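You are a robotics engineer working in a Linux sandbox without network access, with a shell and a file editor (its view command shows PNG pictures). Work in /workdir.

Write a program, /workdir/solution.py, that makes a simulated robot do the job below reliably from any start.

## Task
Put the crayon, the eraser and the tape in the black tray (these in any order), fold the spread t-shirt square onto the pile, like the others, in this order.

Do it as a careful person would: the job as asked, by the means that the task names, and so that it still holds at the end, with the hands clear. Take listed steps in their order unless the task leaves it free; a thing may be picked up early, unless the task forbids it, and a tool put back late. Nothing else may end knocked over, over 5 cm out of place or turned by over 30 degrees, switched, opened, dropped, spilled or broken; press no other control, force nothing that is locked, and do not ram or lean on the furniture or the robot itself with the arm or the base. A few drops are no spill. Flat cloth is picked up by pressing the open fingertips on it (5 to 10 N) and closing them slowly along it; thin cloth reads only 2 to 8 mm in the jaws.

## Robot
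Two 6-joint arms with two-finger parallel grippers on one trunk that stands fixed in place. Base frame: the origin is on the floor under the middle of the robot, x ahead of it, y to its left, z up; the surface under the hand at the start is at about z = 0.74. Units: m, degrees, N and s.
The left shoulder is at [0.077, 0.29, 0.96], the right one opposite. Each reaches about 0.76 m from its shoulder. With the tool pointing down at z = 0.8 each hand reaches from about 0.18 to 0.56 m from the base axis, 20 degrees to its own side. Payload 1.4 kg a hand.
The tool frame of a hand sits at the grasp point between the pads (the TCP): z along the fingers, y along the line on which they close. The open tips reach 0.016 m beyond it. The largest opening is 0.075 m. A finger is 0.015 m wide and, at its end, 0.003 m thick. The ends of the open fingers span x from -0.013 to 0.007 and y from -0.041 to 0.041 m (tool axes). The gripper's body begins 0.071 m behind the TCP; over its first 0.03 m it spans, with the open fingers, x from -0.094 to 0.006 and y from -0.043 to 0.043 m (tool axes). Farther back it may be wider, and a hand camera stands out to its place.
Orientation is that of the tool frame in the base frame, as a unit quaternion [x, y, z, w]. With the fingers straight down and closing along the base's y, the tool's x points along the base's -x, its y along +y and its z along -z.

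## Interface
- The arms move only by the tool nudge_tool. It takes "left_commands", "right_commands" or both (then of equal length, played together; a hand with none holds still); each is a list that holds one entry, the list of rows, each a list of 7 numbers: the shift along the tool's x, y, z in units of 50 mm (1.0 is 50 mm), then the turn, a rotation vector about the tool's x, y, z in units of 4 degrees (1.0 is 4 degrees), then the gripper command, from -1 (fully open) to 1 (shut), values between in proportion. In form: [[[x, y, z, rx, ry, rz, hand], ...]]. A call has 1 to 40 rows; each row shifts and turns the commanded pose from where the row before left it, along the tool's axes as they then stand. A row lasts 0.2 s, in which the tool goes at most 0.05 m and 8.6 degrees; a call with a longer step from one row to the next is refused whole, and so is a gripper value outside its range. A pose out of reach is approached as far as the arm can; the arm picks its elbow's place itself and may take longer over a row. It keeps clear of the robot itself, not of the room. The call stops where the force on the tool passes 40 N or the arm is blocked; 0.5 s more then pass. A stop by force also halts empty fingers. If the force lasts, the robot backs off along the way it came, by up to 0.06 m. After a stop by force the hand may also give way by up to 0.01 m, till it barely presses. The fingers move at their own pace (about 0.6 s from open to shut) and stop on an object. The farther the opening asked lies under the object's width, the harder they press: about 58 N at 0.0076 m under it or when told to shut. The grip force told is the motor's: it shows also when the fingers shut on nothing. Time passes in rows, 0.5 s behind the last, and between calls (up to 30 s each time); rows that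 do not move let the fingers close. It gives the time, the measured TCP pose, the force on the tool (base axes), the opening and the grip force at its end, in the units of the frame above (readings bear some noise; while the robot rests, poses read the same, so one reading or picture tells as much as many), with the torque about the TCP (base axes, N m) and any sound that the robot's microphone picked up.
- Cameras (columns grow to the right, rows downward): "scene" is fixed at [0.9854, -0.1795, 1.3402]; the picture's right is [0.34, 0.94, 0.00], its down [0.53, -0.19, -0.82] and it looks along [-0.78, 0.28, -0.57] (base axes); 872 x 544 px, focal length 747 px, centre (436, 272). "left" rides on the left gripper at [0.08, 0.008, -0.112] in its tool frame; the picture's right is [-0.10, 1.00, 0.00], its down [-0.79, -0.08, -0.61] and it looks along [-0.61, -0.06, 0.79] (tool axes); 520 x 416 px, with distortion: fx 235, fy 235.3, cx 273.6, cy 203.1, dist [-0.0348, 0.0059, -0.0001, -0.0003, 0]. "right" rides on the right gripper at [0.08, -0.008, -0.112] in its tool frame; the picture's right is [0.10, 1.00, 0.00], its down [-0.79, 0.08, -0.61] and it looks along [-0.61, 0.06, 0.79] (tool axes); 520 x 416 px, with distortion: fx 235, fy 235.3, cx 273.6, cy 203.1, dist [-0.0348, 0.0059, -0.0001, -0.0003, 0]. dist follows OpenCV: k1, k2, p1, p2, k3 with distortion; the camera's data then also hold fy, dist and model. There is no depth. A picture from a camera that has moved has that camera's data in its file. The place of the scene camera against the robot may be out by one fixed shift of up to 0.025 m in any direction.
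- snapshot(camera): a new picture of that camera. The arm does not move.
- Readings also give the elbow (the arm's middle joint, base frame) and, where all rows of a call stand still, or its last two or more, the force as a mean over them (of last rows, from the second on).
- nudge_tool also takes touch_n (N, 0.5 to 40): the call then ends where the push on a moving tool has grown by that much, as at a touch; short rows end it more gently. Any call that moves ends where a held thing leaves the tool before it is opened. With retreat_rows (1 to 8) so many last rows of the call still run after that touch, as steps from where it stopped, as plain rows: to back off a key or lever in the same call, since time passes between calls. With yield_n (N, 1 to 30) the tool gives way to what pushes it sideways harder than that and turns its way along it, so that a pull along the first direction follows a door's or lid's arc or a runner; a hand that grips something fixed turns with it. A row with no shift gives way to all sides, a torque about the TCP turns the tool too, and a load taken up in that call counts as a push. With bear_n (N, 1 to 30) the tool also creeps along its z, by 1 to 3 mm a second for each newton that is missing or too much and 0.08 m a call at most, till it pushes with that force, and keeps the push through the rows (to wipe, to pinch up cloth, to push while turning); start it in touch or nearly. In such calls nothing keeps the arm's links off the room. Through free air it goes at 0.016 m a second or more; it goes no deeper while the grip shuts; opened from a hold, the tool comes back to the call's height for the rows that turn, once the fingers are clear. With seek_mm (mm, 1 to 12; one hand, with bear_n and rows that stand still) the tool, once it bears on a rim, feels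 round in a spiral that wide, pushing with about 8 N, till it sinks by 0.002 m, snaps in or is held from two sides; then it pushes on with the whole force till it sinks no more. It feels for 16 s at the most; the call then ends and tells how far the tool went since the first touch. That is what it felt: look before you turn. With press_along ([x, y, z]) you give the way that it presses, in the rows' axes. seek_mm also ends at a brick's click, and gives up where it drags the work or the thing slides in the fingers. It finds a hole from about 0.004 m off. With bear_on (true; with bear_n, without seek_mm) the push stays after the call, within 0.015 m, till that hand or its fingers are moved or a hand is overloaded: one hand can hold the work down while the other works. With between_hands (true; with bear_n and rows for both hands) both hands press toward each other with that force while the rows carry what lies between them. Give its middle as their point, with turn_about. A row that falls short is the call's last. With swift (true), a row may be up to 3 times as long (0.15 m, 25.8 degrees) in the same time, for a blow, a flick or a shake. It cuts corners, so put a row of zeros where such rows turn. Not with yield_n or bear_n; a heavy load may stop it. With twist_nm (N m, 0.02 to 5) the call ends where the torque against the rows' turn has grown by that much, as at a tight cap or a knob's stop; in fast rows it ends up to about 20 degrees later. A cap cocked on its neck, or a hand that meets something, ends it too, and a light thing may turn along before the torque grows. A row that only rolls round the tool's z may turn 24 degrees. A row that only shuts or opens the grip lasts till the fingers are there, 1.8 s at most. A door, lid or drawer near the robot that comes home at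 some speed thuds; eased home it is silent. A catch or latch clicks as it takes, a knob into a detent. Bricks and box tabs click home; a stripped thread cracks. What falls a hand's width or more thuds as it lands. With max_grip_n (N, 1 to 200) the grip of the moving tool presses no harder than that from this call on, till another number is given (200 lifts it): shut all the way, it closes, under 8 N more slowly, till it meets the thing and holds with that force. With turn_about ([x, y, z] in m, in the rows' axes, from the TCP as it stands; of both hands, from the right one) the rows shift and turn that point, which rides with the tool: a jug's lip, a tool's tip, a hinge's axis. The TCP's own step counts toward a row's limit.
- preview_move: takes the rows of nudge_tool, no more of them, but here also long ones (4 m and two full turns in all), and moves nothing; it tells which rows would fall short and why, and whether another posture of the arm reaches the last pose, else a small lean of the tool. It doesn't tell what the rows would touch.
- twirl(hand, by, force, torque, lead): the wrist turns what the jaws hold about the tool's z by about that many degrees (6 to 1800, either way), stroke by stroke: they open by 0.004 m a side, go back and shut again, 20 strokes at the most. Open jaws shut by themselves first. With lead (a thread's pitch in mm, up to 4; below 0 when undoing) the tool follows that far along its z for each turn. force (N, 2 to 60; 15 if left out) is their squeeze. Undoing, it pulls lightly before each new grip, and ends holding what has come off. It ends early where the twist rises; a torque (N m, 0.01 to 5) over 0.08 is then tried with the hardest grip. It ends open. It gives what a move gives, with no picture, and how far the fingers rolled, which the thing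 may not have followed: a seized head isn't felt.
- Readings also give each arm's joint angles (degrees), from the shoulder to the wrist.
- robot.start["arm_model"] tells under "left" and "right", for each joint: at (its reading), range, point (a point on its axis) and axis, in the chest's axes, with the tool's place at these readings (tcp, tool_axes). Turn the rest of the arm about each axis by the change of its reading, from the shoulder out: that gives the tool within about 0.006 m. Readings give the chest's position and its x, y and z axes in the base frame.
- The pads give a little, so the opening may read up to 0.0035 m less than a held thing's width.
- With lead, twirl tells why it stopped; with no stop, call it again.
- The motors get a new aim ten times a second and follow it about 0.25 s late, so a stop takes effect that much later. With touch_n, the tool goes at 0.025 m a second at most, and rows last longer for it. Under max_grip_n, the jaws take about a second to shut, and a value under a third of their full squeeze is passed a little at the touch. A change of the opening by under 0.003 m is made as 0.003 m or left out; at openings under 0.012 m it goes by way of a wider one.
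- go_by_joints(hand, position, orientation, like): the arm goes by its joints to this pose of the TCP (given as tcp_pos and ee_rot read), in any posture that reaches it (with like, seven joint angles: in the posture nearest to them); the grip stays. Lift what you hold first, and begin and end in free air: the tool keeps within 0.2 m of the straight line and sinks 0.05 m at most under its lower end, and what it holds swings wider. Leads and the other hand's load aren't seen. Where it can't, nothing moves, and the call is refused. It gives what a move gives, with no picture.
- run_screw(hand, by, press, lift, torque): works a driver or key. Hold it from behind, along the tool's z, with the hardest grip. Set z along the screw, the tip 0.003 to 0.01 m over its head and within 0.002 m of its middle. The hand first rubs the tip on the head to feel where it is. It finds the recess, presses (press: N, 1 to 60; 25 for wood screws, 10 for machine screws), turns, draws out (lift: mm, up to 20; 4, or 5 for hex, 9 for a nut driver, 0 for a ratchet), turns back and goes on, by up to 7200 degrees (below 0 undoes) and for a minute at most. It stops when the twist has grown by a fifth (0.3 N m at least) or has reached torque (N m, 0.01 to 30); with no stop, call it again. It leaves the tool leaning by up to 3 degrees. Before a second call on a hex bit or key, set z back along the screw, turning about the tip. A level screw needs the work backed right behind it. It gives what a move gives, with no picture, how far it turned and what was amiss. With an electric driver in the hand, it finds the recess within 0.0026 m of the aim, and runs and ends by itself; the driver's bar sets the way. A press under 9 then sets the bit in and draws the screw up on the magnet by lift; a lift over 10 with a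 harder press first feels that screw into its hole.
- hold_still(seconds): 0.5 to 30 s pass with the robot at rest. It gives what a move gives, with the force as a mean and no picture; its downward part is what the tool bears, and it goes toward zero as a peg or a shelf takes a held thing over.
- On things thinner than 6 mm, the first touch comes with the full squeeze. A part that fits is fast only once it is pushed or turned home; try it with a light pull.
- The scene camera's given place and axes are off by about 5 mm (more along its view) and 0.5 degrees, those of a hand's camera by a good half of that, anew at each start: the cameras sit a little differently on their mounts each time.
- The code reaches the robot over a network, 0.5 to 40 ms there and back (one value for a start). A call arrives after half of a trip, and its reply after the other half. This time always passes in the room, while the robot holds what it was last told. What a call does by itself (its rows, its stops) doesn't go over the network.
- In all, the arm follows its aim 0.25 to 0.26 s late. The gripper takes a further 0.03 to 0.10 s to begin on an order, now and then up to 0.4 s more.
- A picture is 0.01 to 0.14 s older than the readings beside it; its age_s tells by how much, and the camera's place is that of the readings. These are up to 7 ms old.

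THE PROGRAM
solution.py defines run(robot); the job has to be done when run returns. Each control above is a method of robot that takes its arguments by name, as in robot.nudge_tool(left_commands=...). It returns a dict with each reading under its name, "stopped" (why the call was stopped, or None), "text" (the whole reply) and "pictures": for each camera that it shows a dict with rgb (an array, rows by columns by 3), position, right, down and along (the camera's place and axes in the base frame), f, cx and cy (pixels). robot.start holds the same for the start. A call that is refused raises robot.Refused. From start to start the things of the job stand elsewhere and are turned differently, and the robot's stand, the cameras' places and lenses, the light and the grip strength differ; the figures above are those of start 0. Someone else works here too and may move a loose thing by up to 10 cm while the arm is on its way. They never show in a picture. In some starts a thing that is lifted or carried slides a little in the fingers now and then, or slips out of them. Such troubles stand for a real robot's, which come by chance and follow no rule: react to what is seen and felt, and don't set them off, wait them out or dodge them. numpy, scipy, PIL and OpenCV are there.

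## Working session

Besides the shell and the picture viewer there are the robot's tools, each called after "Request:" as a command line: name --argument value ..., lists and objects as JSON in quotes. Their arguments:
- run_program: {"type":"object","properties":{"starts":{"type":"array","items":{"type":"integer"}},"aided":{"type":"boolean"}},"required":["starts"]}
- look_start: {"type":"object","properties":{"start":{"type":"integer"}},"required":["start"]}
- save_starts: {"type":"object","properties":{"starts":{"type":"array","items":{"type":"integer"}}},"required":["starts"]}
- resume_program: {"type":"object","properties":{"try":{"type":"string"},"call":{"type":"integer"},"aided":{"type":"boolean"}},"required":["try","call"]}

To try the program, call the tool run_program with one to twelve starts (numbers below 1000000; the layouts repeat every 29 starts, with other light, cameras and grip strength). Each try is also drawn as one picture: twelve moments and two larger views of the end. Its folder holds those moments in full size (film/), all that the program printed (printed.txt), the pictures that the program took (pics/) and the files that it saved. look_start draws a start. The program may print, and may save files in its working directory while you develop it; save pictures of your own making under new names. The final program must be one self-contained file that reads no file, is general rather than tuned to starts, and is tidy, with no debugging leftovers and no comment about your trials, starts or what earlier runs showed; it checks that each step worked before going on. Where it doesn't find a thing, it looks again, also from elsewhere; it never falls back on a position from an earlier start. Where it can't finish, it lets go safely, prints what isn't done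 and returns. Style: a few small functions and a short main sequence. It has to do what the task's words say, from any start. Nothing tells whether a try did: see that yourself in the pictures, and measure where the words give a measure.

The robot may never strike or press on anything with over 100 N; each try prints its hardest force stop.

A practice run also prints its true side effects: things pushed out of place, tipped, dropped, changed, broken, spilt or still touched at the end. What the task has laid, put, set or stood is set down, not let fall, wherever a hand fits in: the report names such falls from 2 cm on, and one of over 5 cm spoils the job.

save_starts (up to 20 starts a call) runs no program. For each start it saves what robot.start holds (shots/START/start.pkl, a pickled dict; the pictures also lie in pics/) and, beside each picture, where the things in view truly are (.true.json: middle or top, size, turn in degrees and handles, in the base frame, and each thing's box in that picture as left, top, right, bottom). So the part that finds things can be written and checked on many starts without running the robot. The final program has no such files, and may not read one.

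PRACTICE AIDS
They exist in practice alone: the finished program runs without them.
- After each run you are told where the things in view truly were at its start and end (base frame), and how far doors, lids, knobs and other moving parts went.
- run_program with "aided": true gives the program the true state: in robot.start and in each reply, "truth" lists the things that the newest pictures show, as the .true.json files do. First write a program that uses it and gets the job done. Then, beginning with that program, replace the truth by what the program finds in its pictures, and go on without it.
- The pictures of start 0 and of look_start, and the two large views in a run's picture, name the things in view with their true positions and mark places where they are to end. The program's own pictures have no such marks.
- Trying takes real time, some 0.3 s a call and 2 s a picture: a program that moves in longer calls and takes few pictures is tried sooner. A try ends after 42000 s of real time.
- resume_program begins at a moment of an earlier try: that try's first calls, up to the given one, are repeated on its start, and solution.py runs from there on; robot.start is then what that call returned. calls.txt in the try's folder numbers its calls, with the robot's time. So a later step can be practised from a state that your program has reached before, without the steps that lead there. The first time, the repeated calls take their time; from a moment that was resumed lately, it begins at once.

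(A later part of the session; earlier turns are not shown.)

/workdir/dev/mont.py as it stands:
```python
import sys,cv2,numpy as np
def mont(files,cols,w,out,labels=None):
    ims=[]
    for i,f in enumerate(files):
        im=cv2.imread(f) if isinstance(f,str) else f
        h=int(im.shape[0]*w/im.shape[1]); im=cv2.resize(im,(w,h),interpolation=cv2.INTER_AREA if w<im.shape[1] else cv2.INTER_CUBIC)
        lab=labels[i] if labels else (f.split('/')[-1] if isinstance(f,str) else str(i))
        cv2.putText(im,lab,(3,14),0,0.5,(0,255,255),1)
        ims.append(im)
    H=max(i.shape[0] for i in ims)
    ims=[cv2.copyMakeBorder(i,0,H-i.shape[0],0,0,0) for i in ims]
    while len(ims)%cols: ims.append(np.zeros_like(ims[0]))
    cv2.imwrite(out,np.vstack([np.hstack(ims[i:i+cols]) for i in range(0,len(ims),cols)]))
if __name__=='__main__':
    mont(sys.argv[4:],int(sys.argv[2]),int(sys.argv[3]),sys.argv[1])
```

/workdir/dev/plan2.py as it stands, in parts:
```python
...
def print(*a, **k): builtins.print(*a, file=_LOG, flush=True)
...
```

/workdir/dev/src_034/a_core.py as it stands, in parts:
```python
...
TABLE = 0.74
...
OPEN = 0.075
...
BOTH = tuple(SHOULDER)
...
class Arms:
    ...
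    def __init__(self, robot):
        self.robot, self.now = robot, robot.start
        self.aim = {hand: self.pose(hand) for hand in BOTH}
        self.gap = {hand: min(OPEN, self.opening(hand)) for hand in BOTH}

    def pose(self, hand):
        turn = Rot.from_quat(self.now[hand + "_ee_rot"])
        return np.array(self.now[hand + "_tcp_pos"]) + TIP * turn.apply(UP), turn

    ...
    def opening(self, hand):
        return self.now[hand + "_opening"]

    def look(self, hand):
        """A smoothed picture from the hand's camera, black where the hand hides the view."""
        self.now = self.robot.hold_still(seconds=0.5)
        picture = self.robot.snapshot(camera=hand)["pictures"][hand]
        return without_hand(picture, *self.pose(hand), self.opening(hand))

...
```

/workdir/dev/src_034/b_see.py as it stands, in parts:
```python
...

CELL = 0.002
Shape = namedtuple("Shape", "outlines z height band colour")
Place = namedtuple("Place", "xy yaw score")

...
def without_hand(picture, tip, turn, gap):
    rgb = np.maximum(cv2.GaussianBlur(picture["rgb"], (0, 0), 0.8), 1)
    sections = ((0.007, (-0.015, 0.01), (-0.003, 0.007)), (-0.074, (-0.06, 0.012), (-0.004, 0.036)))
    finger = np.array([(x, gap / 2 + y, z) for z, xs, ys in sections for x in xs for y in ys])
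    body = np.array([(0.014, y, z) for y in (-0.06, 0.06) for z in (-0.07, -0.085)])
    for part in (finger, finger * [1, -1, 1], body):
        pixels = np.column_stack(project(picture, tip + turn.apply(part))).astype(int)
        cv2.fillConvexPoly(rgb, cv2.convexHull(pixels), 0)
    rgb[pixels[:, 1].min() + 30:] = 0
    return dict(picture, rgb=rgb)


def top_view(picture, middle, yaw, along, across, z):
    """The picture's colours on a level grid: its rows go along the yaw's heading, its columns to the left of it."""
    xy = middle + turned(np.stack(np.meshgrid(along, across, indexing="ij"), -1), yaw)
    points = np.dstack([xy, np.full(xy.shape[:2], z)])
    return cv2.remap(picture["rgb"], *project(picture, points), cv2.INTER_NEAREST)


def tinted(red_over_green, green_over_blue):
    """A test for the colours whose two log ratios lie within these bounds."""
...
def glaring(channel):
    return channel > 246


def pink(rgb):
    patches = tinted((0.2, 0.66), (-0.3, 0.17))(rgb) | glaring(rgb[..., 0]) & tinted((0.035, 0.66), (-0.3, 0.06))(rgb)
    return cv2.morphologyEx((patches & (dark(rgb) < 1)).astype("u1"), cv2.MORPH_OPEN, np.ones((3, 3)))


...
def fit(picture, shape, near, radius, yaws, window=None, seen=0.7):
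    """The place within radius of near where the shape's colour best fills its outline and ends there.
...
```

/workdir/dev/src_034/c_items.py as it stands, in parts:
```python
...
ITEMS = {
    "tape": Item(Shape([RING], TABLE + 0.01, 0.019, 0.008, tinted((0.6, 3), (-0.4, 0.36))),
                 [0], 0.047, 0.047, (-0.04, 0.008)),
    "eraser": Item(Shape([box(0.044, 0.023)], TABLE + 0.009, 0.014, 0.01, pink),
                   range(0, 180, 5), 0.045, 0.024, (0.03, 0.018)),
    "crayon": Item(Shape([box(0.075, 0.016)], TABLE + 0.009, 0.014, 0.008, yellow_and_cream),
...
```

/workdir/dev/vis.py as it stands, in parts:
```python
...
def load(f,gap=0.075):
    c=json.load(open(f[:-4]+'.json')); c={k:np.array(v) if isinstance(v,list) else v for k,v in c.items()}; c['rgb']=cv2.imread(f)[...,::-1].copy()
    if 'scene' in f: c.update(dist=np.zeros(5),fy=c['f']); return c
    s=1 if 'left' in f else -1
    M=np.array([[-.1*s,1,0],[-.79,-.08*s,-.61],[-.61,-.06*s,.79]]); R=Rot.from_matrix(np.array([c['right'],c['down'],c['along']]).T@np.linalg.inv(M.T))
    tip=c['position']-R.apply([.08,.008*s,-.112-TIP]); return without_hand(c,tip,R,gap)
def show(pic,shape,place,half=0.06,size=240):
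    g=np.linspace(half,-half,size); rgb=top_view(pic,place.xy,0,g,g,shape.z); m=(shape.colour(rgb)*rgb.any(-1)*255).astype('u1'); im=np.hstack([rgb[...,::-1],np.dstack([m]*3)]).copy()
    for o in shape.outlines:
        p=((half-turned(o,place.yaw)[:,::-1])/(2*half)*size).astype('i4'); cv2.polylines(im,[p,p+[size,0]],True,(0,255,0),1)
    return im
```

View /workdir/dev/m1.png

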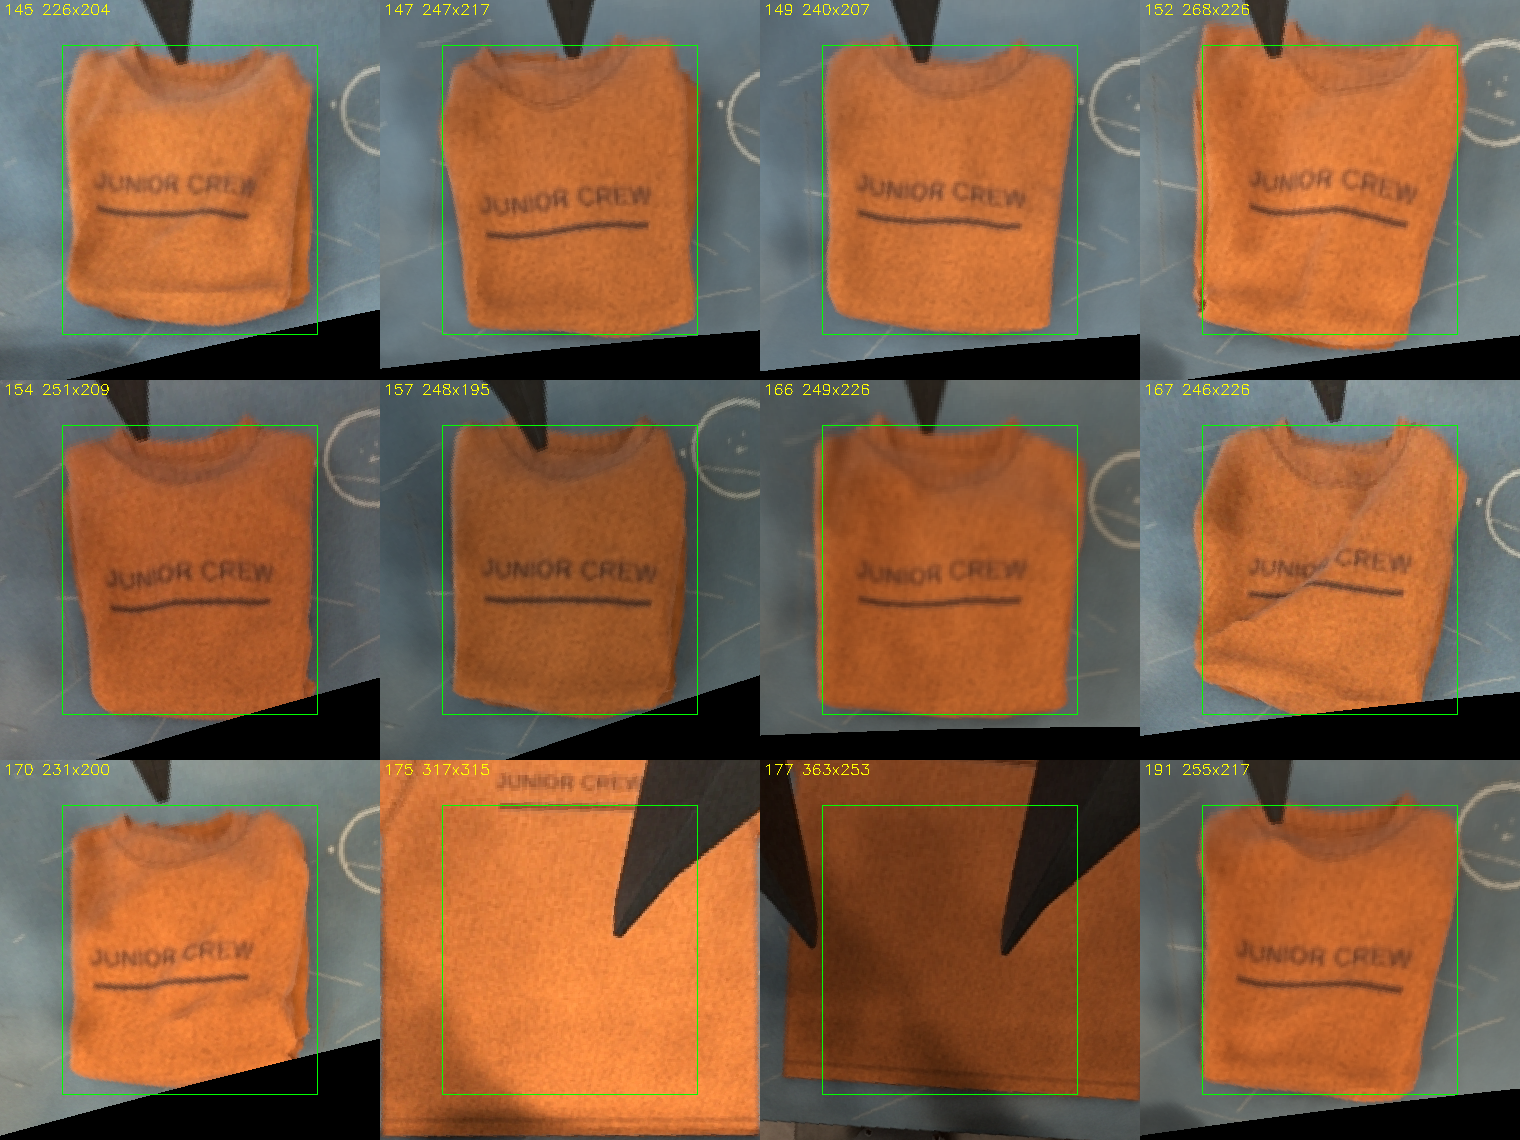

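```bash
cd /workdir && cat src/d_shirt.py && cat dev/top2.py dev/vis.py dev/t30.py; cat dev/mk.sh dev/final.sh
```

```text
# ---------------------------------------------------------------- the t-shirt

SHIRT = mirrored([(0, 0.182), (0.296, 0.182), (0.285, 0.222), (0.387, 0.275), (0.463, 0.151), (0.492, 0.069),
                  (0.505, 0.06), (0.484, 0.02)])                 # up from the hem, and to the left of the middle
NECK = SHIRT[7] * [1, 0]
HEM_GRIP = np.array([0.025, 0.097])           # on the left fold line
SPAN = 0.427                                  # from there to the grip at the shoulder
WAIST = 0.234                                 # from the hem to the cross fold
INSET = 0.043                                 # from the strip's edges to the grips on that fold
PINCH_ROLLS = (-36, 9)                        # leans that keep the wrists apart, left and right
CARRY_ROLLS = (-42, 22)
SKEW = -5                                     # turns the line of these grips, so that the halves hang straight
PILE_SIZE = np.array([0.244, 0.215])
PILE_TOP = TABLE + 0.041
PILE_OUTLINE = mirrored([(-0.112, 0.094), (-0.02, 0.106), (0.08, 0.106), (0.104, 0.09)])
PILE = Shape([PILE_OUTLINE], PILE_TOP - 0.005, 0, 0.015, orange)
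SIDE = {"left": 1, "right": -1}
# Paths of the hands: (to the left of their end point, above the table, left hand's roll) and (ahead, above the pile).
ZIGZAG = [(-0.04, 0.385, -50), (-0.05, 0.355, -50), (-0.12, 0.28, -50), (-0.181, 0.207, -60), (-0.156, 0.171, -50),
          (-0.095, 0.105, -45), (-0.055, 0.052, -30), (-0.033, 0.03, -30), (0, 0.019, -30)]
DRAPE = [(0.228, 0.283), (0.208, 0.228), (0.11, 0.13), (0.035, 0.05), (0, 0.02)]


def flat(outline, height=0.004):
    return Shape([outline], TABLE + height, 0, 0.02, orange)


def home_in(arms, hand, name, shape, place, pose, window=None):
    """Hovers at pose(place) and corrects the place by the hand's camera till the two agree."""
    for _ in range(4):
        arms.move({hand: pose(place)})
        last, place = place, fit(arms.look(hand), shape, place.xy, 0.08, place.yaw + np.arange(-10, 11), window, 0.3)
        note("home in", name, last, place)  # DEV
        if place.score > 0.45 and np.linalg.norm(place.xy - last.xy) < 0.025:
            return place
    raise Failed(f"the {name} was not found")


def pinch(arms, hand, xy, turn, gap, thickness):
    """Presses the open fingertips on the cloth and closes them along it till they hold a fold that thick.

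    Gives by how much the arm's readings overstate the fingertips' height.
    """
    for force in (6, 8, 10):
        arms.move({hand: (at(xy, TABLE + 0.03), turn, gap)}, {hand: (at(xy, TABLE + 0.003), turn)}, step=0.015)
        tip, turn = arms.aim[hand]
        arms.play({hand: [(tip, turn, gap)] * 4 + [(tip, turn, 0)]}, max_grip_n=40, bear_n=force,
                  press_along=turn.inv().apply(-UP).tolist())
        if (thickness if force < 10 else 0.001) < arms.opening(hand) < 0.016:
            return arms.tip(hand)[2] - (TABLE + 0.007)
        gap = min(OPEN, gap + 0.01)
        arms.jaws([hand], gap)
    raise Failed("the t-shirt could not be pinched up")


def carry_cloth(arms, keys, step):
    if not arms.move(*keys, step=step) or min(arms.opening(hand) for hand in keys[0]) < 0.001:
        raise Failed("the t-shirt was lost on the way")


def let_go(arms, hands):
    arms.jaws(hands, min(OPEN, 0.025 + max(arms.opening(hand) for hand in hands)))
    arms.move({hand: (arms.aim[hand][0] - 0.04 * arms.aim[hand][1].apply(UP) + 0.03 * UP, arms.aim[hand][1])
               for hand in hands}, step=0.03)


def outreach(tip, yaw):
    """The right hand's pose, pitched forward as far as it needs, and high enough for its camera to clear the table."""
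    for pitch in range(20, 72):
        turn = tool(yaw + 14, pitch)
        tip = at(tip, max(tip[2], TABLE + 0.032 - turn.apply([0.08, 0, -0.124])[2]))
        if reachable("right", tip - 0.005 * UP, turn)[0]:
            break
    return tip, turn


def grip_side(arms):
    """Pinches the hem and, once the shirt is drawn into reach, the shoulder. Gives where the hem's grip lay."""
    shape = flat(SHIRT - HEM_GRIP)
    lookouts = np.array([(0.24, 0), (0.24, 0.15), (0.24, -0.12), (0.36, 0)])
    hem = search(arms, "left", "t-shirt", shape, range(-30, 31, 3), lookouts, 0.6, window=0.2, seen=0.4)
    hem = home_in(arms, "left", "hem", shape, hem,
                  lambda place: (np.maximum(at(place.xy, TABLE + 0.06), (BEAM + 0.11, -1, 0)), tool(place.yaw)), 0.13)
    offsets = {"left": pinch(arms, "left", hem.xy, tool(hem.yaw), 0.033, 0.002)}
    drawn = np.array([0.208, max(-0.125, hem.xy[1] + 0.3 * max(0, hem.xy[0] - 0.21)), TABLE + 0.048])
    carry_cloth(arms, [{"left": (drawn, tool(0, -12, -22))}], 0.03)
    held = arms.tip("left")[:2]
    truth(arms, 'pulled')  # DEV
    lookouts = held + turned(NECK - HEM_GRIP + [(0, 0), (0, -0.06), (0, 0.06)], hem.yaw)
    neck = search(arms, "right", "collar", flat(SHIRT - NECK), hem.yaw + np.arange(-16, 17, 2), lookouts, 0.6,
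                  distance=0.06, radius=0.07, window=0.12, seen=0.4)
    xy = held + (SPAN - 0.008) * heading(angle_of(neck.xy + HEM_GRIP[1] * heading(neck.yaw + 90) - held))
    offsets["right"] = min(0.008, pinch(arms, "right", xy, outreach(at(xy, TABLE), hem.yaw)[1], 0.033, 0.002))
    note("offsets", offsets)  # DEV
    return hem.xy, offsets


def fold_sides(arms, start, yaw, offsets):
    """Hangs the shirt from its left fold line and lays it down in a zigzag, so that both sides come to lie under."""
    keys = []
    for aside, height, roll in ZIGZAG:
        hem, rise = start + aside * heading(yaw + 90), min(1, height / 0.15)
        left = at(hem, TABLE + height + offsets["left"] - 0.012 * rise)
        right = at(hem + SPAN * heading(yaw), TABLE + height + offsets["right"] * (1 + 0.7 * rise) - 0.009 * rise)
        keys.append({"left": (left, tool(yaw, -12, roll)), "right": outreach(right, yaw)})
    for part, step in ((keys[:1], 0.035), (keys[1:4], 0.03), (keys[4:], 0.03)):
        carry_cloth(arms, part, step)
    let_go(arms, BOTH)


def measure_pile(arms, pile):
    """Corrects the pile's place by a close look at its two right corners."""
    def over(place):
        return np.maximum(at(place.xy, PILE_TOP + 0.03), (BEAM + 0.13, -1, 0)), tool(-90), OPEN

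    spots, found = np.array([(0.085, -0.12), (-0.06, -0.12)]), []
    for spot in spots:
        shape = PILE._replace(outlines=[PILE_OUTLINE - spot])
        seen = home_in(arms, "right", "pile", shape, pile._replace(xy=pile.xy + turned(spot, pile.yaw)), over, 0.08)
        pile = seen._replace(xy=seen.xy - turned(spot, seen.yaw))
        found.append(seen.xy)
    yaw = angle_of(found[0] - found[1])
    note("measured", found, yaw)  # DEV
    return Place(np.mean(found - turned(spots, yaw), axis=0), yaw, pile.score)


def survey_pile(arms, pile):
    """The finished pile's place, seen from above. It scores 1 if all its cloth is one rectangle of the right size."""
    arms.move({"right": (at(pile.xy - (0.08, 0), 1.02), tool(0, 8), 0)})
    axis = np.arange(-0.25, 0.25, CELL)
    rgb = top_view(arms.look("right"), pile.xy, 0, axis, axis, PILE_TOP + 0.012)
    outlines = cv2.findContours(orange(rgb).astype("u1"), cv2.RETR_EXTERNAL, cv2.CHAIN_APPROX_SIMPLE)[0]
    if not outlines:
        raise Failed("the pile was not found")
    cloth = cv2.convexHull(max(outlines, key=cv2.contourArea))
    middle, sides, _ = cv2.minAreaRect(cloth)
    size = np.sort(sides)[::-1] * CELL
    neat = np.abs(size - PILE_SIZE).max() < 0.035 and cv2.contourArea(cloth) > 0.8 * np.prod(sides)
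    note("survey", pile.xy + axis[0] + CELL * np.flip(middle), size, cv2.contourArea(cloth) / np.prod(sides))  # DEV
    return Place(pile.xy + axis[0] + CELL * np.flip(middle), 0, float(neat))


def slide_pile(arms, pile, goal, locate, added=0.0):
    """Slides the pile sideways with the right hand's fingertips just off the table, and locates it anew.

    Added is what the new shirt adds to the pile's size.
    """
    def behind(xy, gap, z):
        xy = xy - (0, way * (PILE_SIZE[1] / 2 + gap))
        outward = angle_of(xy - SHOULDER["right"])
        return {"right": (at(xy, z), tool(np.clip(-92 * way, outward - 112, outward + 112), 4 * way), OPEN)}

    above = PILE_TOP + 2 * added + 0.05
    for gap in added + np.array([0.029, 0.034, 0.039, 0.044]):
        way = np.sign(goal[1] - pile.xy[1])
        arms.move({"right": (at(pile.xy, above), tool())}, behind(pile.xy, gap, above))
        arms.move(behind(pile.xy, gap, TABLE + 0.045), step=0.02)
        arms.lower("right", TABLE - 0.005)
        z = arms.tip("right")[2] + 0.009
        if z < TABLE + 0.032:
            low = min(z, TABLE + 0.015)
            arms.move(behind(pile.xy, gap, z), behind(pile.xy, 0, z), behind(goal, -0.002, low), step=0.02)
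            pile = Place(arms.tip("right")[:2] + (0, way * PILE_SIZE[1] / 2), 0, 0)
        arms.move(behind(pile.xy, gap, z), behind(pile.xy, gap, above), {"right": (at(pile.xy, above), tool())})
        truth(arms, 'slid')  # DEV
        pile = locate(arms, pile)
        if abs(goal[1] - pile.xy[1]) < 0.02 + 1.5 * added:
            return pile
    raise Failed("the pile could not be slid")


def fold_hands(middle, yaw, span, z, pitch, rolls=CARRY_ROLLS, skew=0):
    """Both hands on a fold line across the strip, their jaws closing along the strip."""
    return {hand: (at(middle + SIDE[hand] * span / 2 * heading(yaw + skew + 90), z), tool(yaw, pitch, roll, spin))
            for hand, roll, spin in zip(BOTH, rolls, (90, 84))}


def least_pitch(middle, yaw, span, z):
    for pitch in range(0, 85, 2):
        if all(reachable(hand, *pose)[0] for hand, pose in fold_hands(middle, yaw, span, z, pitch).items()):
            break
    return pitch


def grip_waist(arms, middle, yaw):
    """Pinches all layers of the strip near both of its edges. Gives the grips' middle and distance."""
    hover = fold_hands(middle, yaw, 0.145, TABLE + 0.06, 0, PINCH_ROLLS)
    arms.move({hand: (tip + 0.05 * UP, turn, OPEN) for hand, (tip, turn) in hover.items()}, hover)
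    edges = []
    for hand in BOTH:
        near = middle + SIDE[hand] * 0.1 * heading(yaw + 90)
        edge = fit(arms.look(hand), flat(box(0.3, 0.1, (0, -0.05 * SIDE[hand])), 0.012), near, 0.04, [yaw], 0.05, 0.3)
        note("edge", hand, near, edge)  # DEV
        if edge.score < 0.5:
            raise Failed("the t-shirt's sides did not fold under")
        edges.append((edge.xy - middle) @ heading(yaw + 90))
    middle, span = middle + np.mean(edges) * heading(yaw + 90), (edges[0] - edges[1]) / 2 + HEM_GRIP[1] - 2 * INSET
    for hand, (tip, turn) in fold_hands(middle, yaw, span, TABLE, 0, PINCH_ROLLS, SKEW).items():
        pinch(arms, hand, tip[:2], turn, 0.06, 0.004)
    return middle, span + 0.006


def fold_onto(arms, middle, yaw, span, pile):
    """Lifts the strip by its waist and drapes it over the pile from the far edge on, with the collar on top."""
    end = pile.xy - (PILE_SIZE[0] / 2 - 0.018) * heading(pile.yaw)
    last = np.clip((end[0] - 0.232) * 700, 0, 35)             # the hands' last pitch, as far as the beam allows
    end[0] = max(end[0] - 0.012 * np.sin(np.radians(last)), BEAM + 0.08)
    z = PILE_TOP + DRAPE[0][1]
    first = least_pitch(end + DRAPE[0][0] * heading(pile.yaw), pile.yaw, span, z)
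    keys = [fold_hands(middle, yaw, span, TABLE + 0.05, 0, PINCH_ROLLS, SKEW),
            fold_hands(middle, yaw, span, z, max(25, least_pitch(middle, yaw, span, z)))]
    keys += [fold_hands(end + ahead * heading(pile.yaw), pile.yaw, span, PILE_TOP + height,
                        np.interp(ahead, (0, DRAPE[1][0]), (last, first))) for ahead, height in DRAPE]
    for part, step in ((keys[:2], 0.035), (keys[2:3], 0.03), (keys[3:], 0.025)):
        carry_cloth(arms, part, step)
        truth(arms, 'drape')  # DEV
    arms.move({hand: (at(tip, arms.tip(hand)[2]), turn) for hand, (tip, turn) in keys[-1].items()})
    truth(arms, 'drape')  # DEV
    let_go(arms, BOTH)


def fold_shirt(arms):
    """Folds the sides under, slides the pile into both arms' reach, folds the shirt onto it and slides it back."""
    hem, offsets = grip_side(arms)
    start = np.array([max(0.215, hem[0] - 0.04), min(0.075, hem[1] + 0.2)])
    yaw = np.degrees(np.arcsin((0.03 - start[1]) / SPAN))
    fold_sides(arms, start, yaw, offsets)
    arms.move({"left": (at(start, 0.95), tool(), OPEN)})
    lookouts = hem + np.array([(0.06, -0.41), (0.1, -0.5), (0.1, -0.3)])
    home = measure_pile(arms, search(arms, "right", "pile", PILE, range(-30, 31, 3), lookouts, 0.5, seen=0.5))
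    truth(arms, 'strip')  # DEV
    pile = slide_pile(arms, home, np.array([home.xy[0], -0.2 - PILE_SIZE[1] / 2]), measure_pile)
    truth(arms, 'pushed')  # DEV
    middle, span = grip_waist(arms, start + turned((WAIST - HEM_GRIP[0], -0.085), yaw), yaw)
    fold_onto(arms, middle, yaw, span, pile._replace(yaw=np.clip(pile.yaw, -8, 8)))
    arms.move({"left": (at(start, 0.95), tool(), OPEN)})
    survey_pile(arms, pile); truth(arms, 'laid')  # DEV
    if not slide_pile(arms, pile, home.xy, survey_pile, added=0.02).score:
        raise Failed("it lies on the pile, but not square")
# top2.py RUN : top views of the last right-hand picture of each try
exec(open('/workdir/dev/vis.py').read())
ims=[];lab=[]
for d in sorted(glob.glob(f'runs/{sys.argv[1]}_start*'),key=lambda d:int(d.split('start')[1])):
    f=sorted(glob.glob(d+'/pics/*right.png'))[-1]; pic=load(f,0); c=pic['position'][:2]+[.14,0]
    g=np.arange(.2,-.2,-.001); m=orange(top_view(pic,c,0,g,g,.793)).astype('u1'); o=cv2.findContours(m,0,2)[0]
    if not o: continue
    h=cv2.convexHull(max(o,key=cv2.contourArea)); r=cv2.minAreaRect(h); c=c+.2-.001*np.array(r[0])[::-1]; a=-wrapped(r[2],90)
    g=np.linspace(.16,-.16,380); im=top_view(dict(pic,rgb=cv2.imread(f)[...,::-1].copy()),c,a,g,g,.793)[...,::-1].copy()
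    cv2.polylines(im,[((.16-box(.244,.215)[:,::-1])*380/.32).astype('i4')],True,(0,255,0),1); ims.append(im); lab.append(d.split('start')[1]+' %dx%d'%tuple(sorted(r[1])[::-1]))
mont(ims,min(4,len(ims)),380,'dev/m1.png',lab)
import os,json,glob,sys; sys.path.insert(0,'/workdir/dev')
from mont import mont
os.chdir('/tmp')
for _f in ('a_core','b_see','c_items','d_shirt'):
    if os.path.exists(f'/workdir/src/{_f}.py'): exec(open(f'/workdir/src/{_f}.py').read())
os.chdir('/workdir')
def load(f,gap=0.075):
    c=json.load(open(f[:-4]+'.json')); c={k:np.array(v) if isinstance(v,list) else v for k,v in c.items()}; c['rgb']=cv2.imread(f)[...,::-1].copy()
    if 'scene' in f: c.update(dist=np.zeros(5),fy=c['f']); return c
    s=1 if 'left' in f else -1
    M=np.array([[-.1*s,1,0],[-.79,-.08*s,-.61],[-.61,-.06*s,.79]]); R=Rot.from_matrix(np.array([c['right'],c['down'],c['along']]).T@np.linalg.inv(M.T))
    tip=c['position']-R.apply([.08,.008*s,-.112-TIP]); return without_hand(c,tip,R,gap)
def show(pic,shape,place,half=0.06,size=240):
    g=np.linspace(half,-half,size); rgb=top_view(pic,place.xy,0,g,g,shape.z); m=(shape.colour(rgb)*rgb.any(-1)*255).astype('u1'); im=np.hstack([rgb[...,::-1],np.dstack([m]*3)]).copy()
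    for o in shape.outlines:
        p=((half-turned(o,place.yaw)[:,::-1])/(2*half)*size).astype('i4'); cv2.polylines(im,[p,p+[size,0]],True,(0,255,0),1)
    return im
exec(open('/workdir/dev/vis.py').read())
import re
clutter=lambda *a:0
seen={}
for n in range(40):
    T={}
    for f in glob.glob(f'shots/{n}/pics/*.true.json'):
        j=json.load(open(f)); j=j['things'] if isinstance(j,dict) else j
        for t in j: T[t['name']]=t
    if n==0: print({k:{a:b for a,b in v.items() if a!='box'} for k,v in T.items() if k in ('crayon','black tray','eraser')})
    if not all(k in T for k in ('crayon','eraser','tape','black tray')): print(n,'incomplete'); continue
    g=lambda t:np.array((t.get('centre') or t.get('top'))[:2])
    tray=Place(g(T['black tray']),T['black tray']['yaw']+90,1); out=[]
    for k,it in ITEMS.items():
        p=Place(g(T[k]),T[k]['yaw'],1); cw=clear_of_wall
        a=plan_grasp(None,it,p,tray,None); clear_of_wall=lambda *a:True; b=plan_grasp(None,it,p,tray,None); clear_of_wall=cw
        out.append(f"{k} {beyond(tray,p.xy):.3f} "+('' if a else 'NONE ')+('' if a==b else f'DIFF {a} {b}'))
    print(n,*out)
#!/bin/bash
cd /workdir; cat src/a_core.py src/b_see.py src/c_items.py src/d_shirt.py src/y_dev.py src/z_$1.py > solution.py; python3 -m py_compile solution.py && echo built
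#!/bin/bash
cd /workdir; python3 - <<'P'
parts=[open(f'src/{n}.py').read() for n in ('a_core','b_see','c_items','d_shirt','z_all')]
text='\n\n\n'.join('\n'.join(l for l in p.strip('\n').split('\n') if not l.endswith('# DEV')) for p in parts)+'\n'
open('solution.py','w').write(text)
print(len(text.split('\n')),'lines; long:',[i+1 for i,l in enumerate(text.split('\n')) if len(l)>120])
P
python3 -m py_compile solution.py && grep -nE 'note\(|truth|trace\(|DEV' solution.py; python3 -m pyflakes solution.py 2>/dev/null
```

```bash
cd /workdir && cat > dev/t40.py <<'E'
exec(open('/workdir/dev/vis.py').read())
pic=load('runs/034_start175/pics/081_left.png')
it=ITEMS['crayon']
print(pic['position'],pic['along'])
p=fit(pic,it.shape,np.array([.26,.12]),.2,it.yaws,seen=.85);print(p)
q=fit(pic,it.shape,np.array([.198,.061]),.03,it.yaws,seen=.85);print(q)
q2=fit(pic,it.shape,np.array([.198,.061]),.03,it.yaws,seen=.3);print(q2)
im=show(pic,it.shape,q2,0.08,400)
raw=cv2.imread('runs/034_start175/pics/081_left.png')
cv2.imwrite('dev/m1.png',np.hstack([im,cv2.resize(raw,(500,400))]))
E
python3 dev/t40.py; cat runs/034_start175/calls.txt | tail -30; cat runs/034_start175/printed.txt
```

```text
[0.1789 0.1298 1.0881] [ 0.6068 -0.0661 -0.7921]
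Place(xy=array([0.182, 0.07 ]), yaw=80.0, score=np.float64(0.15949088338625453))
Place(xy=array([0.184, 0.069]), yaw=80.0, score=np.float64(0.15287982121859214))
Place(xy=array([0.184, 0.069]), yaw=80.0, score=np.float64(0.15287982121859214))
55 58.1 s nudge_tool
56 59.4 s nudge_tool
57 60.4 s hold_still
58 60.4 s snapshot
59 61.6 s nudge_tool
60 62.6 s hold_still
61 62.7 s snapshot
62 64.4 s nudge_tool
63 65.4 s hold_still
64 65.4 s snapshot
65 66.8 s nudge_tool
66 67.8 s hold_still
67 67.8 s snapshot
68 69.7 s nudge_tool
69 70.7 s hold_still
70 70.7 s snapshot
71 72.4 s nudge_tool
72 73.4 s hold_still
73 73.4 s snapshot
74 75.7 s nudge_tool
75 76.7 s hold_still
76 76.7 s snapshot
77 78.6 s nudge_tool
78 79.6 s hold_still
79 79.6 s snapshot
80 82.1 s nudge_tool
81 83.1 s hold_still
82 83.2 s snapshot
83 84.2 s nudge_tool
84 86.6 s nudge_tool
Not done: putting the crayon, the eraser and the tape in the tray; folding the t-shirt neatly onto the pile (the crayon was not found)
```

View /workdir/dev/m1.png

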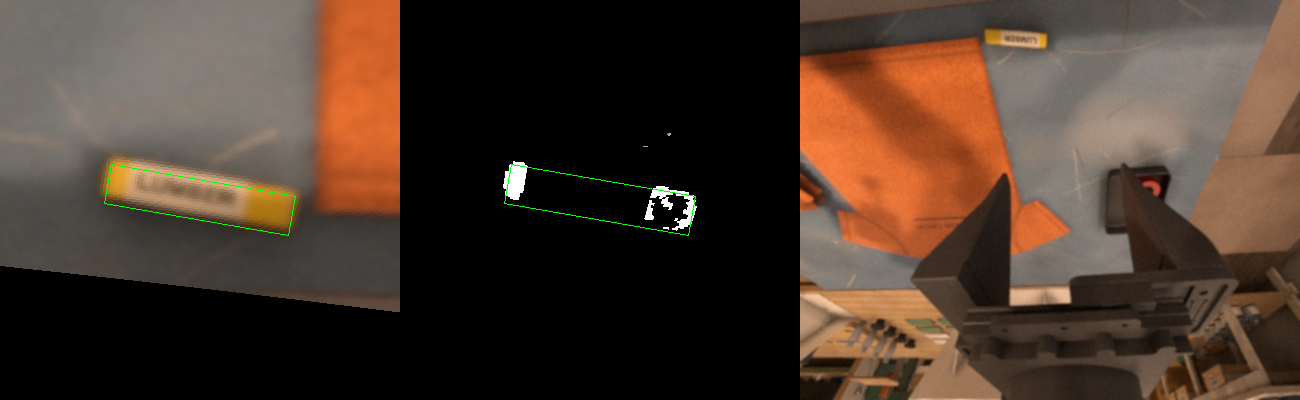

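```bash
cd /workdir && cat > dev/t41.py <<'E'
exec(open('/workdir/dev/vis.py').read())
def cast(pic):
    rgb=top_view(pic,np.array([.45,0]),0,np.arange(-.28,.28,.005),np.arange(-.4,.4,.005),TABLE).reshape(-1,3).astype(float)
    rgb=rgb[(rgb.min(1)>30)&(rgb.max(1)<245)]
    l=np.log(rgb+3); rg=l[:,0]-l[:,1]; gb=l[:,1]-l[:,2]
    k=(rg<.2)&(gb<.3)
    if k.sum()<50: return np.nan,np.nan,k.sum(),0
    return np.median(rg[k]),np.median(gb[k]),k.sum(),np.median(rgb[k,1])
for d in sorted(glob.glob('runs/034_*')+glob.glob('runs/026_*')+glob.glob('runs/025_*')+glob.glob('runs/024_*')):
    out=[]
    for h in ('left','right'):
        c=np.array([cast(load(f)) for f in sorted(glob.glob(d+f'/pics/*_{h}.png'))])
        if not len(c): continue
        out.append(f"{h} first {c[0,0]:+.2f} {c[0,1]:+.2f} med {np.nanmedian(c[:,0]):+.2f} {np.nanmedian(c[:,1]):+.2f} sd {np.nanstd(c[:,0]):.3f} {np.nanstd(c[:,1]):.3f} G {np.median(c[:,3]):.0f} n{c[:,2].min():.0f}")
    print(d[5:],' | '.join(out))
E
python3 dev/t41.py; ls runs/034_start175/pics | head; ls shots | wc -l
```

```text
024_start116 left first -0.04 +0.05 med -0.06 +0.04 sd 0.016 0.010 G 116 n1241 | right first -0.07 +0.03 med -0.07 +0.03 sd 0.026 0.018 G 94 n0
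024_start117 left first -0.10 -0.02 med -0.10 -0.02 sd 0.012 0.007 G 112 n1295 | right first -0.08 +0.01 med -0.09 +0.01 sd 0.024 0.017 G 85 n0
024_start118 left first -0.08 -0.06 med -0.08 -0.06 sd 0.013 0.008 G 154 n1730 | right first -0.12 -0.05 med -0.11 -0.05 sd 0.028 0.017 G 94 n0
024_start119 left first -0.08 -0.06 med -0.08 -0.06 sd 0.009 0.007 G 100 n1395 | right first -0.08 -0.05 med -0.09 -0.06 sd 0.015 0.008 G 89 n0
024_start120 left first -0.09 -0.04 med -0.09 -0.04 sd 0.018 0.012 G 106 n1573 | right first -0.06 -0.03 med -0.06 -0.03 sd 0.014 0.009 G 108 n0
024_start121 left first -0.08 -0.02 med -0.06 -0.01 sd 0.019 0.013 G 122 n945 | right first -0.08 -0.03 med -0.08 -0.03 sd 0.000 0.000 G 111 n4963
024_start122 left first -0.10 -0.03 med -0.11 -0.04 sd 0.013 0.007 G 104 n1186 | right first -0.10 -0.03 med -0.10 -0.03 sd 0.027 0.017 G 102 n0
024_start123 left first -0.03 +0.04 med -0.04 +0.03 sd 0.017 0.009 G 120 n1046 | right first -0.02 +0.03 med -0.03 +0.03 sd 0.029 0.018 G 108 n0
024_start124 left first -0.11 -0.03 med -0.12 -0.04 sd 0.018 0.012 G 117 n1689 | right first -0.05 -0.02 med -0.05 -0.02 sd 0.026 0.020 G 105 n0
024_start125 left first -0.07 -0.01 med -0.08 -0.02 sd 0.017 0.013 G 127 n1313 | right first -0.05 -0.01 med -0.08 -0.02 sd 0.033 0.024 G 114 n0
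024_start126 left first -0.10 -0.01 med -0.09 -0.01 sd 0.008 0.004 G 125 n1690 | right first -0.08 -0.04 med -0.08 -0.04 sd 0.089 0.074 G 115 n0
024_start127 left first -0.09 +0.01 med -0.10 +0.01 sd 0.018 0.010 G 108 n1395 | right first -0.12 -0.01 med -0.13 -0.02 sd 0.010 0.006 G 103 n0
025_start128 left first -0.02 +0.06 med -0.06 +0.03 sd 0.016 0.010 G 107 n1289 | right first -0.05 +0.07 med -0.05 +0.07 sd 0.028 0.017 G 118 n0
025_start129 left first -0.09 +0.00 med -0.10 -0.01 sd 0.013 0.008 G 106 n1308 | right first -0.05 +0.02 med -0.07 +0.01 sd 0.020 0.012 G 91 n0
025_start130 left first -0.06 -0.04 med -0.06 -0.04 sd 0.013 0.008 G 107 n1458 | right first -0.06 -0.01 med -0.06 -0.01 sd 0.019 0.014 G 100 n0
025_start131 left first -0.07 -0.02 med -0.08 -0.03 sd 0.015 0.011 G 95 n1318 | right first -0.07 -0.03 med -0.09 -0.04 sd 0.016 0.011 G 93 n0
025_start132 left first -0.06 +0.00 med -0.07 -0.01 sd 0.017 0.010 G 113 n1600 | right first -0.07 -0.03 med -0.07 -0.04 sd 0.025 0.016 G 112 n0
025_start133 left first -0.11 -0.03 med -0.12 -0.03 sd 0.010 0.005 G 122 n1410 | right first -0.13 -0.02 med -0.13 -0.02 sd 0.028 0.017 G 115 n0
025_start134 left first -0.06 -0.02 med -0.07 -0.02 sd 0.010 0.005 G 103 n945 | right first -0.02 +0.01 med -0.02 +0.01 sd 0.027 0.017 G 98 n0
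025_start135 left first -0.08 -0.06 med -0.09 -0.07 sd 0.010 0.006 G 110 n1774 | right first -0.09 -0.09 med -0.09 -0.09 sd 0.019 0.011 G 94 n0
025_start136 left first -0.14 -0.03 med -0.15 -0.03 sd 0.012 0.007 G 112 n1340 | right first -0.14 -0.03 med -0.15 -0.04 sd 0.015 0.010 G 88 n0
025_start137 left first -0.11 -0.03 med -0.12 -0.03 sd 0.016 0.010 G 114 n1663 | right first -0.14 -0.06 med -0.15 -0.07 sd 0.023 0.015 G 109 n0
025_start138 left first -0.12 -0.04 med -0.13 -0.05 sd 0.015 0.010 G 132 n1312 | right first -0.04 +0.00 med -0.04 +0.00 sd 0.030 0.019 G 132 n0
025_start139 left first -0.11 -0.03 med -0.12 -0.03 sd 0.014 0.008 G 103 n1386 | right first -0.08 -0.04 med -0.09 -0.04 sd 0.027 0.017 G 81 n0
026_start140 left first -0.15 -0.09 med -0.15 -0.09 sd 0.018 0.010 G 107 n1468 | right first -0.08 -0.05 med -0.11 -0.07 sd 0.015 0.009 G 89 n0
026_start141 left first -0.11 +0.00 med -0.11 +0.00 sd 0.012 0.007 G 119 n1525 | right first -0.08 +0.00 med -0.11 -0.01 sd 0.026 0.014 G 122 n1617
026_start142 left first -0.11 -0.03 med -0.12 -0.04 sd 0.016 0.010 G 96 n1189 | right first -0.18 -0.08 med -0.20 -0.10 sd 0.014 0.008 G 80 n0
026_start143 left first -0.12 -0.07 med -0.12 -0.08 sd 0.015 0.010 G 125 n1632 | right first -0.12 -0.07 med -0.14 -0.09 sd 0.080 0.064 G 92 n0
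026_start144 left first -0.04 +0.00 med -0.06 -0.01 sd 0.015 0.008 G 85 n1419 | right first -0.07 -0.02 med -0.09 -0.03 sd 0.022 0.014 G 100 n0
026_start146 left first -0.13 -0.09 med -0.13 -0.09 sd 0.015 0.010 G 109 n1311 | right first -0.14 -0.11 med -0.14 -0.11 sd 0.000 0.000 G 99 n4086
026_start148 left first -0.10 -0.04 med -0.11 -0.04 sd 0.007 0.004 G 109 n1337 | right first -0.12 -0.05 med -0.12 -0.05 sd 0.000 0.000 G 116 n4427
026_start150 left first -0.15 -0.11 med -0.15 -0.11 sd 0.009 0.005 G 110 n1711 | right first -0.13 -0.08 med -0.15 -0.08 sd 0.017 0.011 G 101 n0
026_start151 left first -0.15 -0.08 med -0.16 -0.08 sd 0.011 0.007 G 114 n1200 | right first -0.04 -0.01 med -0.06 -0.01 sd 0.024 0.014 G 100 n0
026_start160 left first -0.10 -0.04 med -0.10 -0.04 sd 0.017 0.011 G 113 n1275 | right first -0.10 -0.07 med -0.12 -0.08 sd 0.014 0.010 G 91 n0
026_start162 left first -0.07 -0.07 med -0.07 -0.07 sd 0.010 0.005 G 106 n1187 | right first -0.09 -0.09 med -0.11 -0.10 sd 0.025 0.016 G 98 n0
026_start164 left first -0.09 -0.01 med -0.07 +0.01 sd 0.012 0.007 G 125 n1750 | right first -0.05 +0.01 med -0.08 -0.01 sd 0.021 0.011 G 106 n0
034_start145 left first -0.13 -0.04 med -0.14 -0.05 sd 0.017 0.009 G 130 n1139 | right first -0.11 -0.05 med -0.14 -0.06 sd 0.029 0.017 G 125 n0
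034_start147 left first -0.15 -0.06 med -0.16 -0.06 sd 0.010 0.006 G 116 n1717 | right first -0.13 -0.06 med -0.13 -0.05 sd 0.029 0.022 G 99 n0
034_start149 left first -0.10 -0.05 med -0.10 -0.05 sd 0.019 0.013 G 120 n1640 | right first -0.11 -0.05 med -0.13 -0.06 sd 0.018 0.012 G 104 n0
034_start152 left first -0.05 -0.01 med -0.06 -0.01 sd 0.018 0.012 G 140 n1135 | right first -0.08 -0.01 med -0.10 -0.03 sd 0.029 0.019 G 119 n0
034_start154 left first -0.16 -0.07 med -0.19 -0.10 sd 0.018 0.012 G 107 n1423 | right first -0.04 -0.01 med -0.05 -0.03 sd 0.024 0.017 G 102 n0
034_start157 left first -0.14 -0.02 med -0.16 -0.04 sd 0.014 0.010 G 98 n1244 | right first -0.11 -0.02 med -0.11 -0.02 sd 0.036 0.026 G 82 n0
034_start166 left first -0.05 +0.00 med -0.05 +0.00 sd 0.015 0.009 G 114 n1463 | right first -0.07 +0.01 med -0.07 +0.01 sd 0.028 0.020 G 94 n0
034_start167 left first -0.12 -0.04 med -0.13 -0.05 sd 0.016 0.010 G 138 n1322 | right first -0.07 -0.01 med -0.11 -0.03 sd 0.034 0.022 G 119 n0
034_start170 left first -0.10 -0.01 med -0.11 -0.01 sd 0.015 0.008 G 140 n1577 | right first -0.07 +0.02 med -0.07 +0.02 sd 0.027 0.019 G 111 n0
034_start175 left first +0.06 +0.06 med +0.06 +0.06 sd 0.012 0.006 G 122 n1537 | right first -0.08 -0.01 med -0.08 -0.01 sd 0.000 0.000 G 135 n4769
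034_start177 left first -0.07 +0.00 med -0.08 -0.01 sd 0.006 0.004 G 105 n1399 | right first -0.05 +0.01 med -0.05 +0.01 sd 0.000 0.000 G 82 n4267
034_start191 left first -0.09 -0.01 med -0.10 -0.02 sd 0.008 0.005 G 106 n1378 | right first -0.06 +0.01 med -0.06 +0.01 sd 0.025 0.017 G 98 n0
000_left.json
000_left.png
000_right.json
000_right.png
000_scene.json
000_scene.png
004_left.json
004_left.png
008_left.json
008_left.png
40
```

```bash
cd /workdir && python3 - <<'E'
import re
p='src/a_core.py'; s=open(p).read()
s=s.replace('''        self.gap = {hand: min(OPEN, self.opening(hand)) for hand in BOTH}

''','''        self.gap = {hand: min(OPEN, self.opening(hand)) for hand in BOTH}
        self.gains = dict.fromkeys(BOTH, 1)
        self.gains = {hand: white_balance(self.look(hand)) for hand in BOTH}

''')
s=s.replace('''        """A smoothed picture from the hand's camera, black where the hand hides the view."""''','''        """A smoothed and colour-balanced picture from the hand's camera, black where the hand hides the view."""''')
s=s.replace('''        return without_hand(picture, *self.pose(hand), self.opening(hand))''','''        return without_hand(balanced(picture, self.gains[hand]), *self.pose(hand), self.opening(hand))''')
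open(p,'w').write(s)

p='src/b_see.py'; s=open(p).read()
s=s.replace('''CELL = 0.002
''','''CELL = 0.002
TABLE_TINT = np.array([0.91, 1.0, 1.02])      # the table's red, green and blue over its green, in neutral light
''')
s=s.replace('''def pink(rgb):''','''def white_balance(picture):
    """The gains for red, green and blue that take the light's and the camera's cast off the table."""
    axis = np.arange(-0.28, 0.28, 0.005)
    rgb = top_view(picture, np.array([0.45, 0]), 0, axis, 1.5 * axis, TABLE).reshape(-1, 3)
    table = rgb[tinted((-1, 0.25), (-1, 0.3))(rgb) & (rgb.min(1) > 30) & ~glaring(rgb.max(1))]
    return TABLE_TINT / np.median(table / table[:, 1:2], axis=0) if len(table) > 200 else 1


def balanced(picture, gains):
    rgb = cv2.GaussianBlur(picture["rgb"], (0, 0), 0.8)
    return dict(picture, rgb=np.where(glaring(rgb), rgb, np.clip(rgb * gains, 1, 255).round()).astype("u1"))


def pink(rgb):''')
s=s.replace('''    rgb = np.maximum(cv2.GaussianBlur(picture["rgb"], (0, 0), 0.8), 1)
    sections''','''    rgb = picture["rgb"].copy()
    sections''')
open(p,'w').write(s)

p='dev/vis.py'; s=open(p).read()
s=s.replace("def load(f,gap=0.075):","_G={}\ndef load(f,gap=0.075,wb=True):")
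s=s.replace("return without_hand(c,tip,R,gap)","""g=1
    if wb:
        f0=os.path.dirname(f)+('/000_left.png' if s==1 else '/000_right.png')
        if f0 not in _G: _G[f0]=white_balance(load(f0,wb=False)) if os.path.exists(f0) else 1
        g=_G[f0]
    return without_hand(balanced(c,g),tip,R,gap)""")
open(p,'w').write(s)
E
python3 dev/t40.py; ls runs/034_start175; python3 dev/t30.py | grep -E 'NONE|DIFF|incomplete'; cat src/y_dev.py src/z_items.py src/z_exp.py
```

```text
[0.1789 0.1298 1.0881] [ 0.6068 -0.0661 -0.7921]
Place(xy=array([0.186, 0.07 ]), yaw=80.0, score=np.float64(0.5559877774154894))
Place(xy=array([0.186, 0.067]), yaw=80.0, score=np.float64(0.611670591090811))
Place(xy=array([0.186, 0.067]), yaw=80.0, score=np.float64(0.611670591090811))
calls.txt
film
film.png
pics
printed.txt
solution.py
1 tape 0.061  eraser 0.078  crayon 0.214 NONE 
3 tape 0.057  eraser 0.245 NONE  crayon 0.086 
30 tape 0.062  eraser 0.080  crayon 0.214 NONE 
32 tape 0.057  eraser 0.245 NONE  crayon 0.086 
import time, builtins
np.set_printoptions(precision=4, suppress=True, linewidth=220, legacy='1.25')
_LOG = open('log.txt', 'w'); T0 = time.time()
def note(*a): builtins.print(*a, file=_LOG, flush=True)
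def trace(arms, paths, options):
    n = arms.now
    text = ' | '.join(l for l in n['text'].split('\n') if not l.startswith(('t:', 'left_', 'right_', 'chest', 'left joints allow', 'right joints allow')))
    for h in paths:
        p, R = arms.pose(h); c, C = arms.aim[h]
        note(f" t={n['t']:.1f} {h[0]} n={len(paths[h])} tip={p} err={np.round((p-c)*1000,1)} F={n[h+'_ft_force']} op={n[h+'_opening']} gf={n[h+'_grip_force']} w={time.time()-T0:.0f}", ','.join(options))
    if text: note('   NOTE', text[:400])
def truth(arms, tag='', cam='scene'):
    r = arms.robot.snapshot(camera=cam)
    for t in r.get('truth', []):
        if t['name'] == 'orange t-shirt': note('   TRUTH', tag, 'shirt', {k: t[k] for k in ('corners', 'neck', 'top_z', 'own_corners') if k in t})
        elif 't-shirt' in t['name'] and t['centre'][2] > 0.76 and tag not in ('drape', 'pulled'): note('   TRUTH', tag, 'pile', t['centre'], t['yaw'])
# ---------------------------------------------------------------- the job

PARKED = {"left": (np.array([0.33, 0.25, 0.97]), tool(), OPEN),
          "right": (np.array([0.33, -0.45, 0.97]), tool(-20), OPEN)}


def clear_hands(arms):
    """Lowers what the hands still hold, lets go of it and draws them up and back."""
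    laden = [hand for hand in BOTH if arms.gap[hand] < arms.opening(hand) - 0.001]
    if laden:
        arms.move({hand: (at(arms.tip(hand), TABLE + 0.012), arms.aim[hand][1]) for hand in laden},
                  step=0.02, touch_n=12)
        let_go(arms, laden)
    for hand in ("right", "left"):
        arms.move({hand: (at(arms.tip(hand), PARKED[hand][0][2]), arms.aim[hand][1])}, {hand: PARKED[hand]})


def run(robot):
    arms = Arms(robot)
    steps = [(fill_tray, "putting the crayon, the eraser and the tape in the tray"),
             ]
    try:
        arms.move({"right": PARKED["right"]})
        while steps:
            steps[0][0](arms)
            steps.pop(0)
    except (Failed, robot.Refused) as trouble:
        print(f"Not done: {'; '.join(words for _, words in steps)} ({trouble})")
    clear_hands(arms)
    truth(arms, 'end')  # DEV
# ---------------------------------------------------------------- the job

PARKED = {"left": (np.array([0.33, 0.25, 0.97]), tool(), OPEN),
          "right": (np.array([0.33, -0.45, 0.97]), tool(-20), OPEN)}


def clear_hands(arms):
    """Lowers what the hands still hold, lets go of it and draws them up and back."""
    laden = [hand for hand in BOTH if arms.gap[hand] < arms.opening(hand) - 0.001]
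    if laden:
        arms.move({hand: (at(arms.tip(hand), TABLE + 0.012), arms.aim[hand][1]) for hand in laden},
                  step=0.02, touch_n=12)
        let_go(arms, laden)
    for hand in ("right", "left"):
        arms.move({hand: (at(arms.tip(hand), PARKED[hand][0][2]), arms.aim[hand][1])}, {hand: PARKED[hand]})


def run(robot):
    arms = Arms(robot)
    steps = [(fill_tray, "putting the crayon, the eraser and the tape in the tray"),
             (fold_shirt, "folding the t-shirt neatly onto the pile")]
    try:
        arms.move({"right": PARKED["right"]})
        while steps:
            steps[0][0](arms)
            steps.pop(0)
    except (Failed, robot.Refused) as trouble:
        print(f"Not done: {'; '.join(words for _, words in steps)} ({trouble})")
    clear_hands(arms)
    truth(arms, 'end')  # DEV


def run(robot):
    arms = Arms(robot); arms.gap["left"] = 0
    clear_hands(arms)
```

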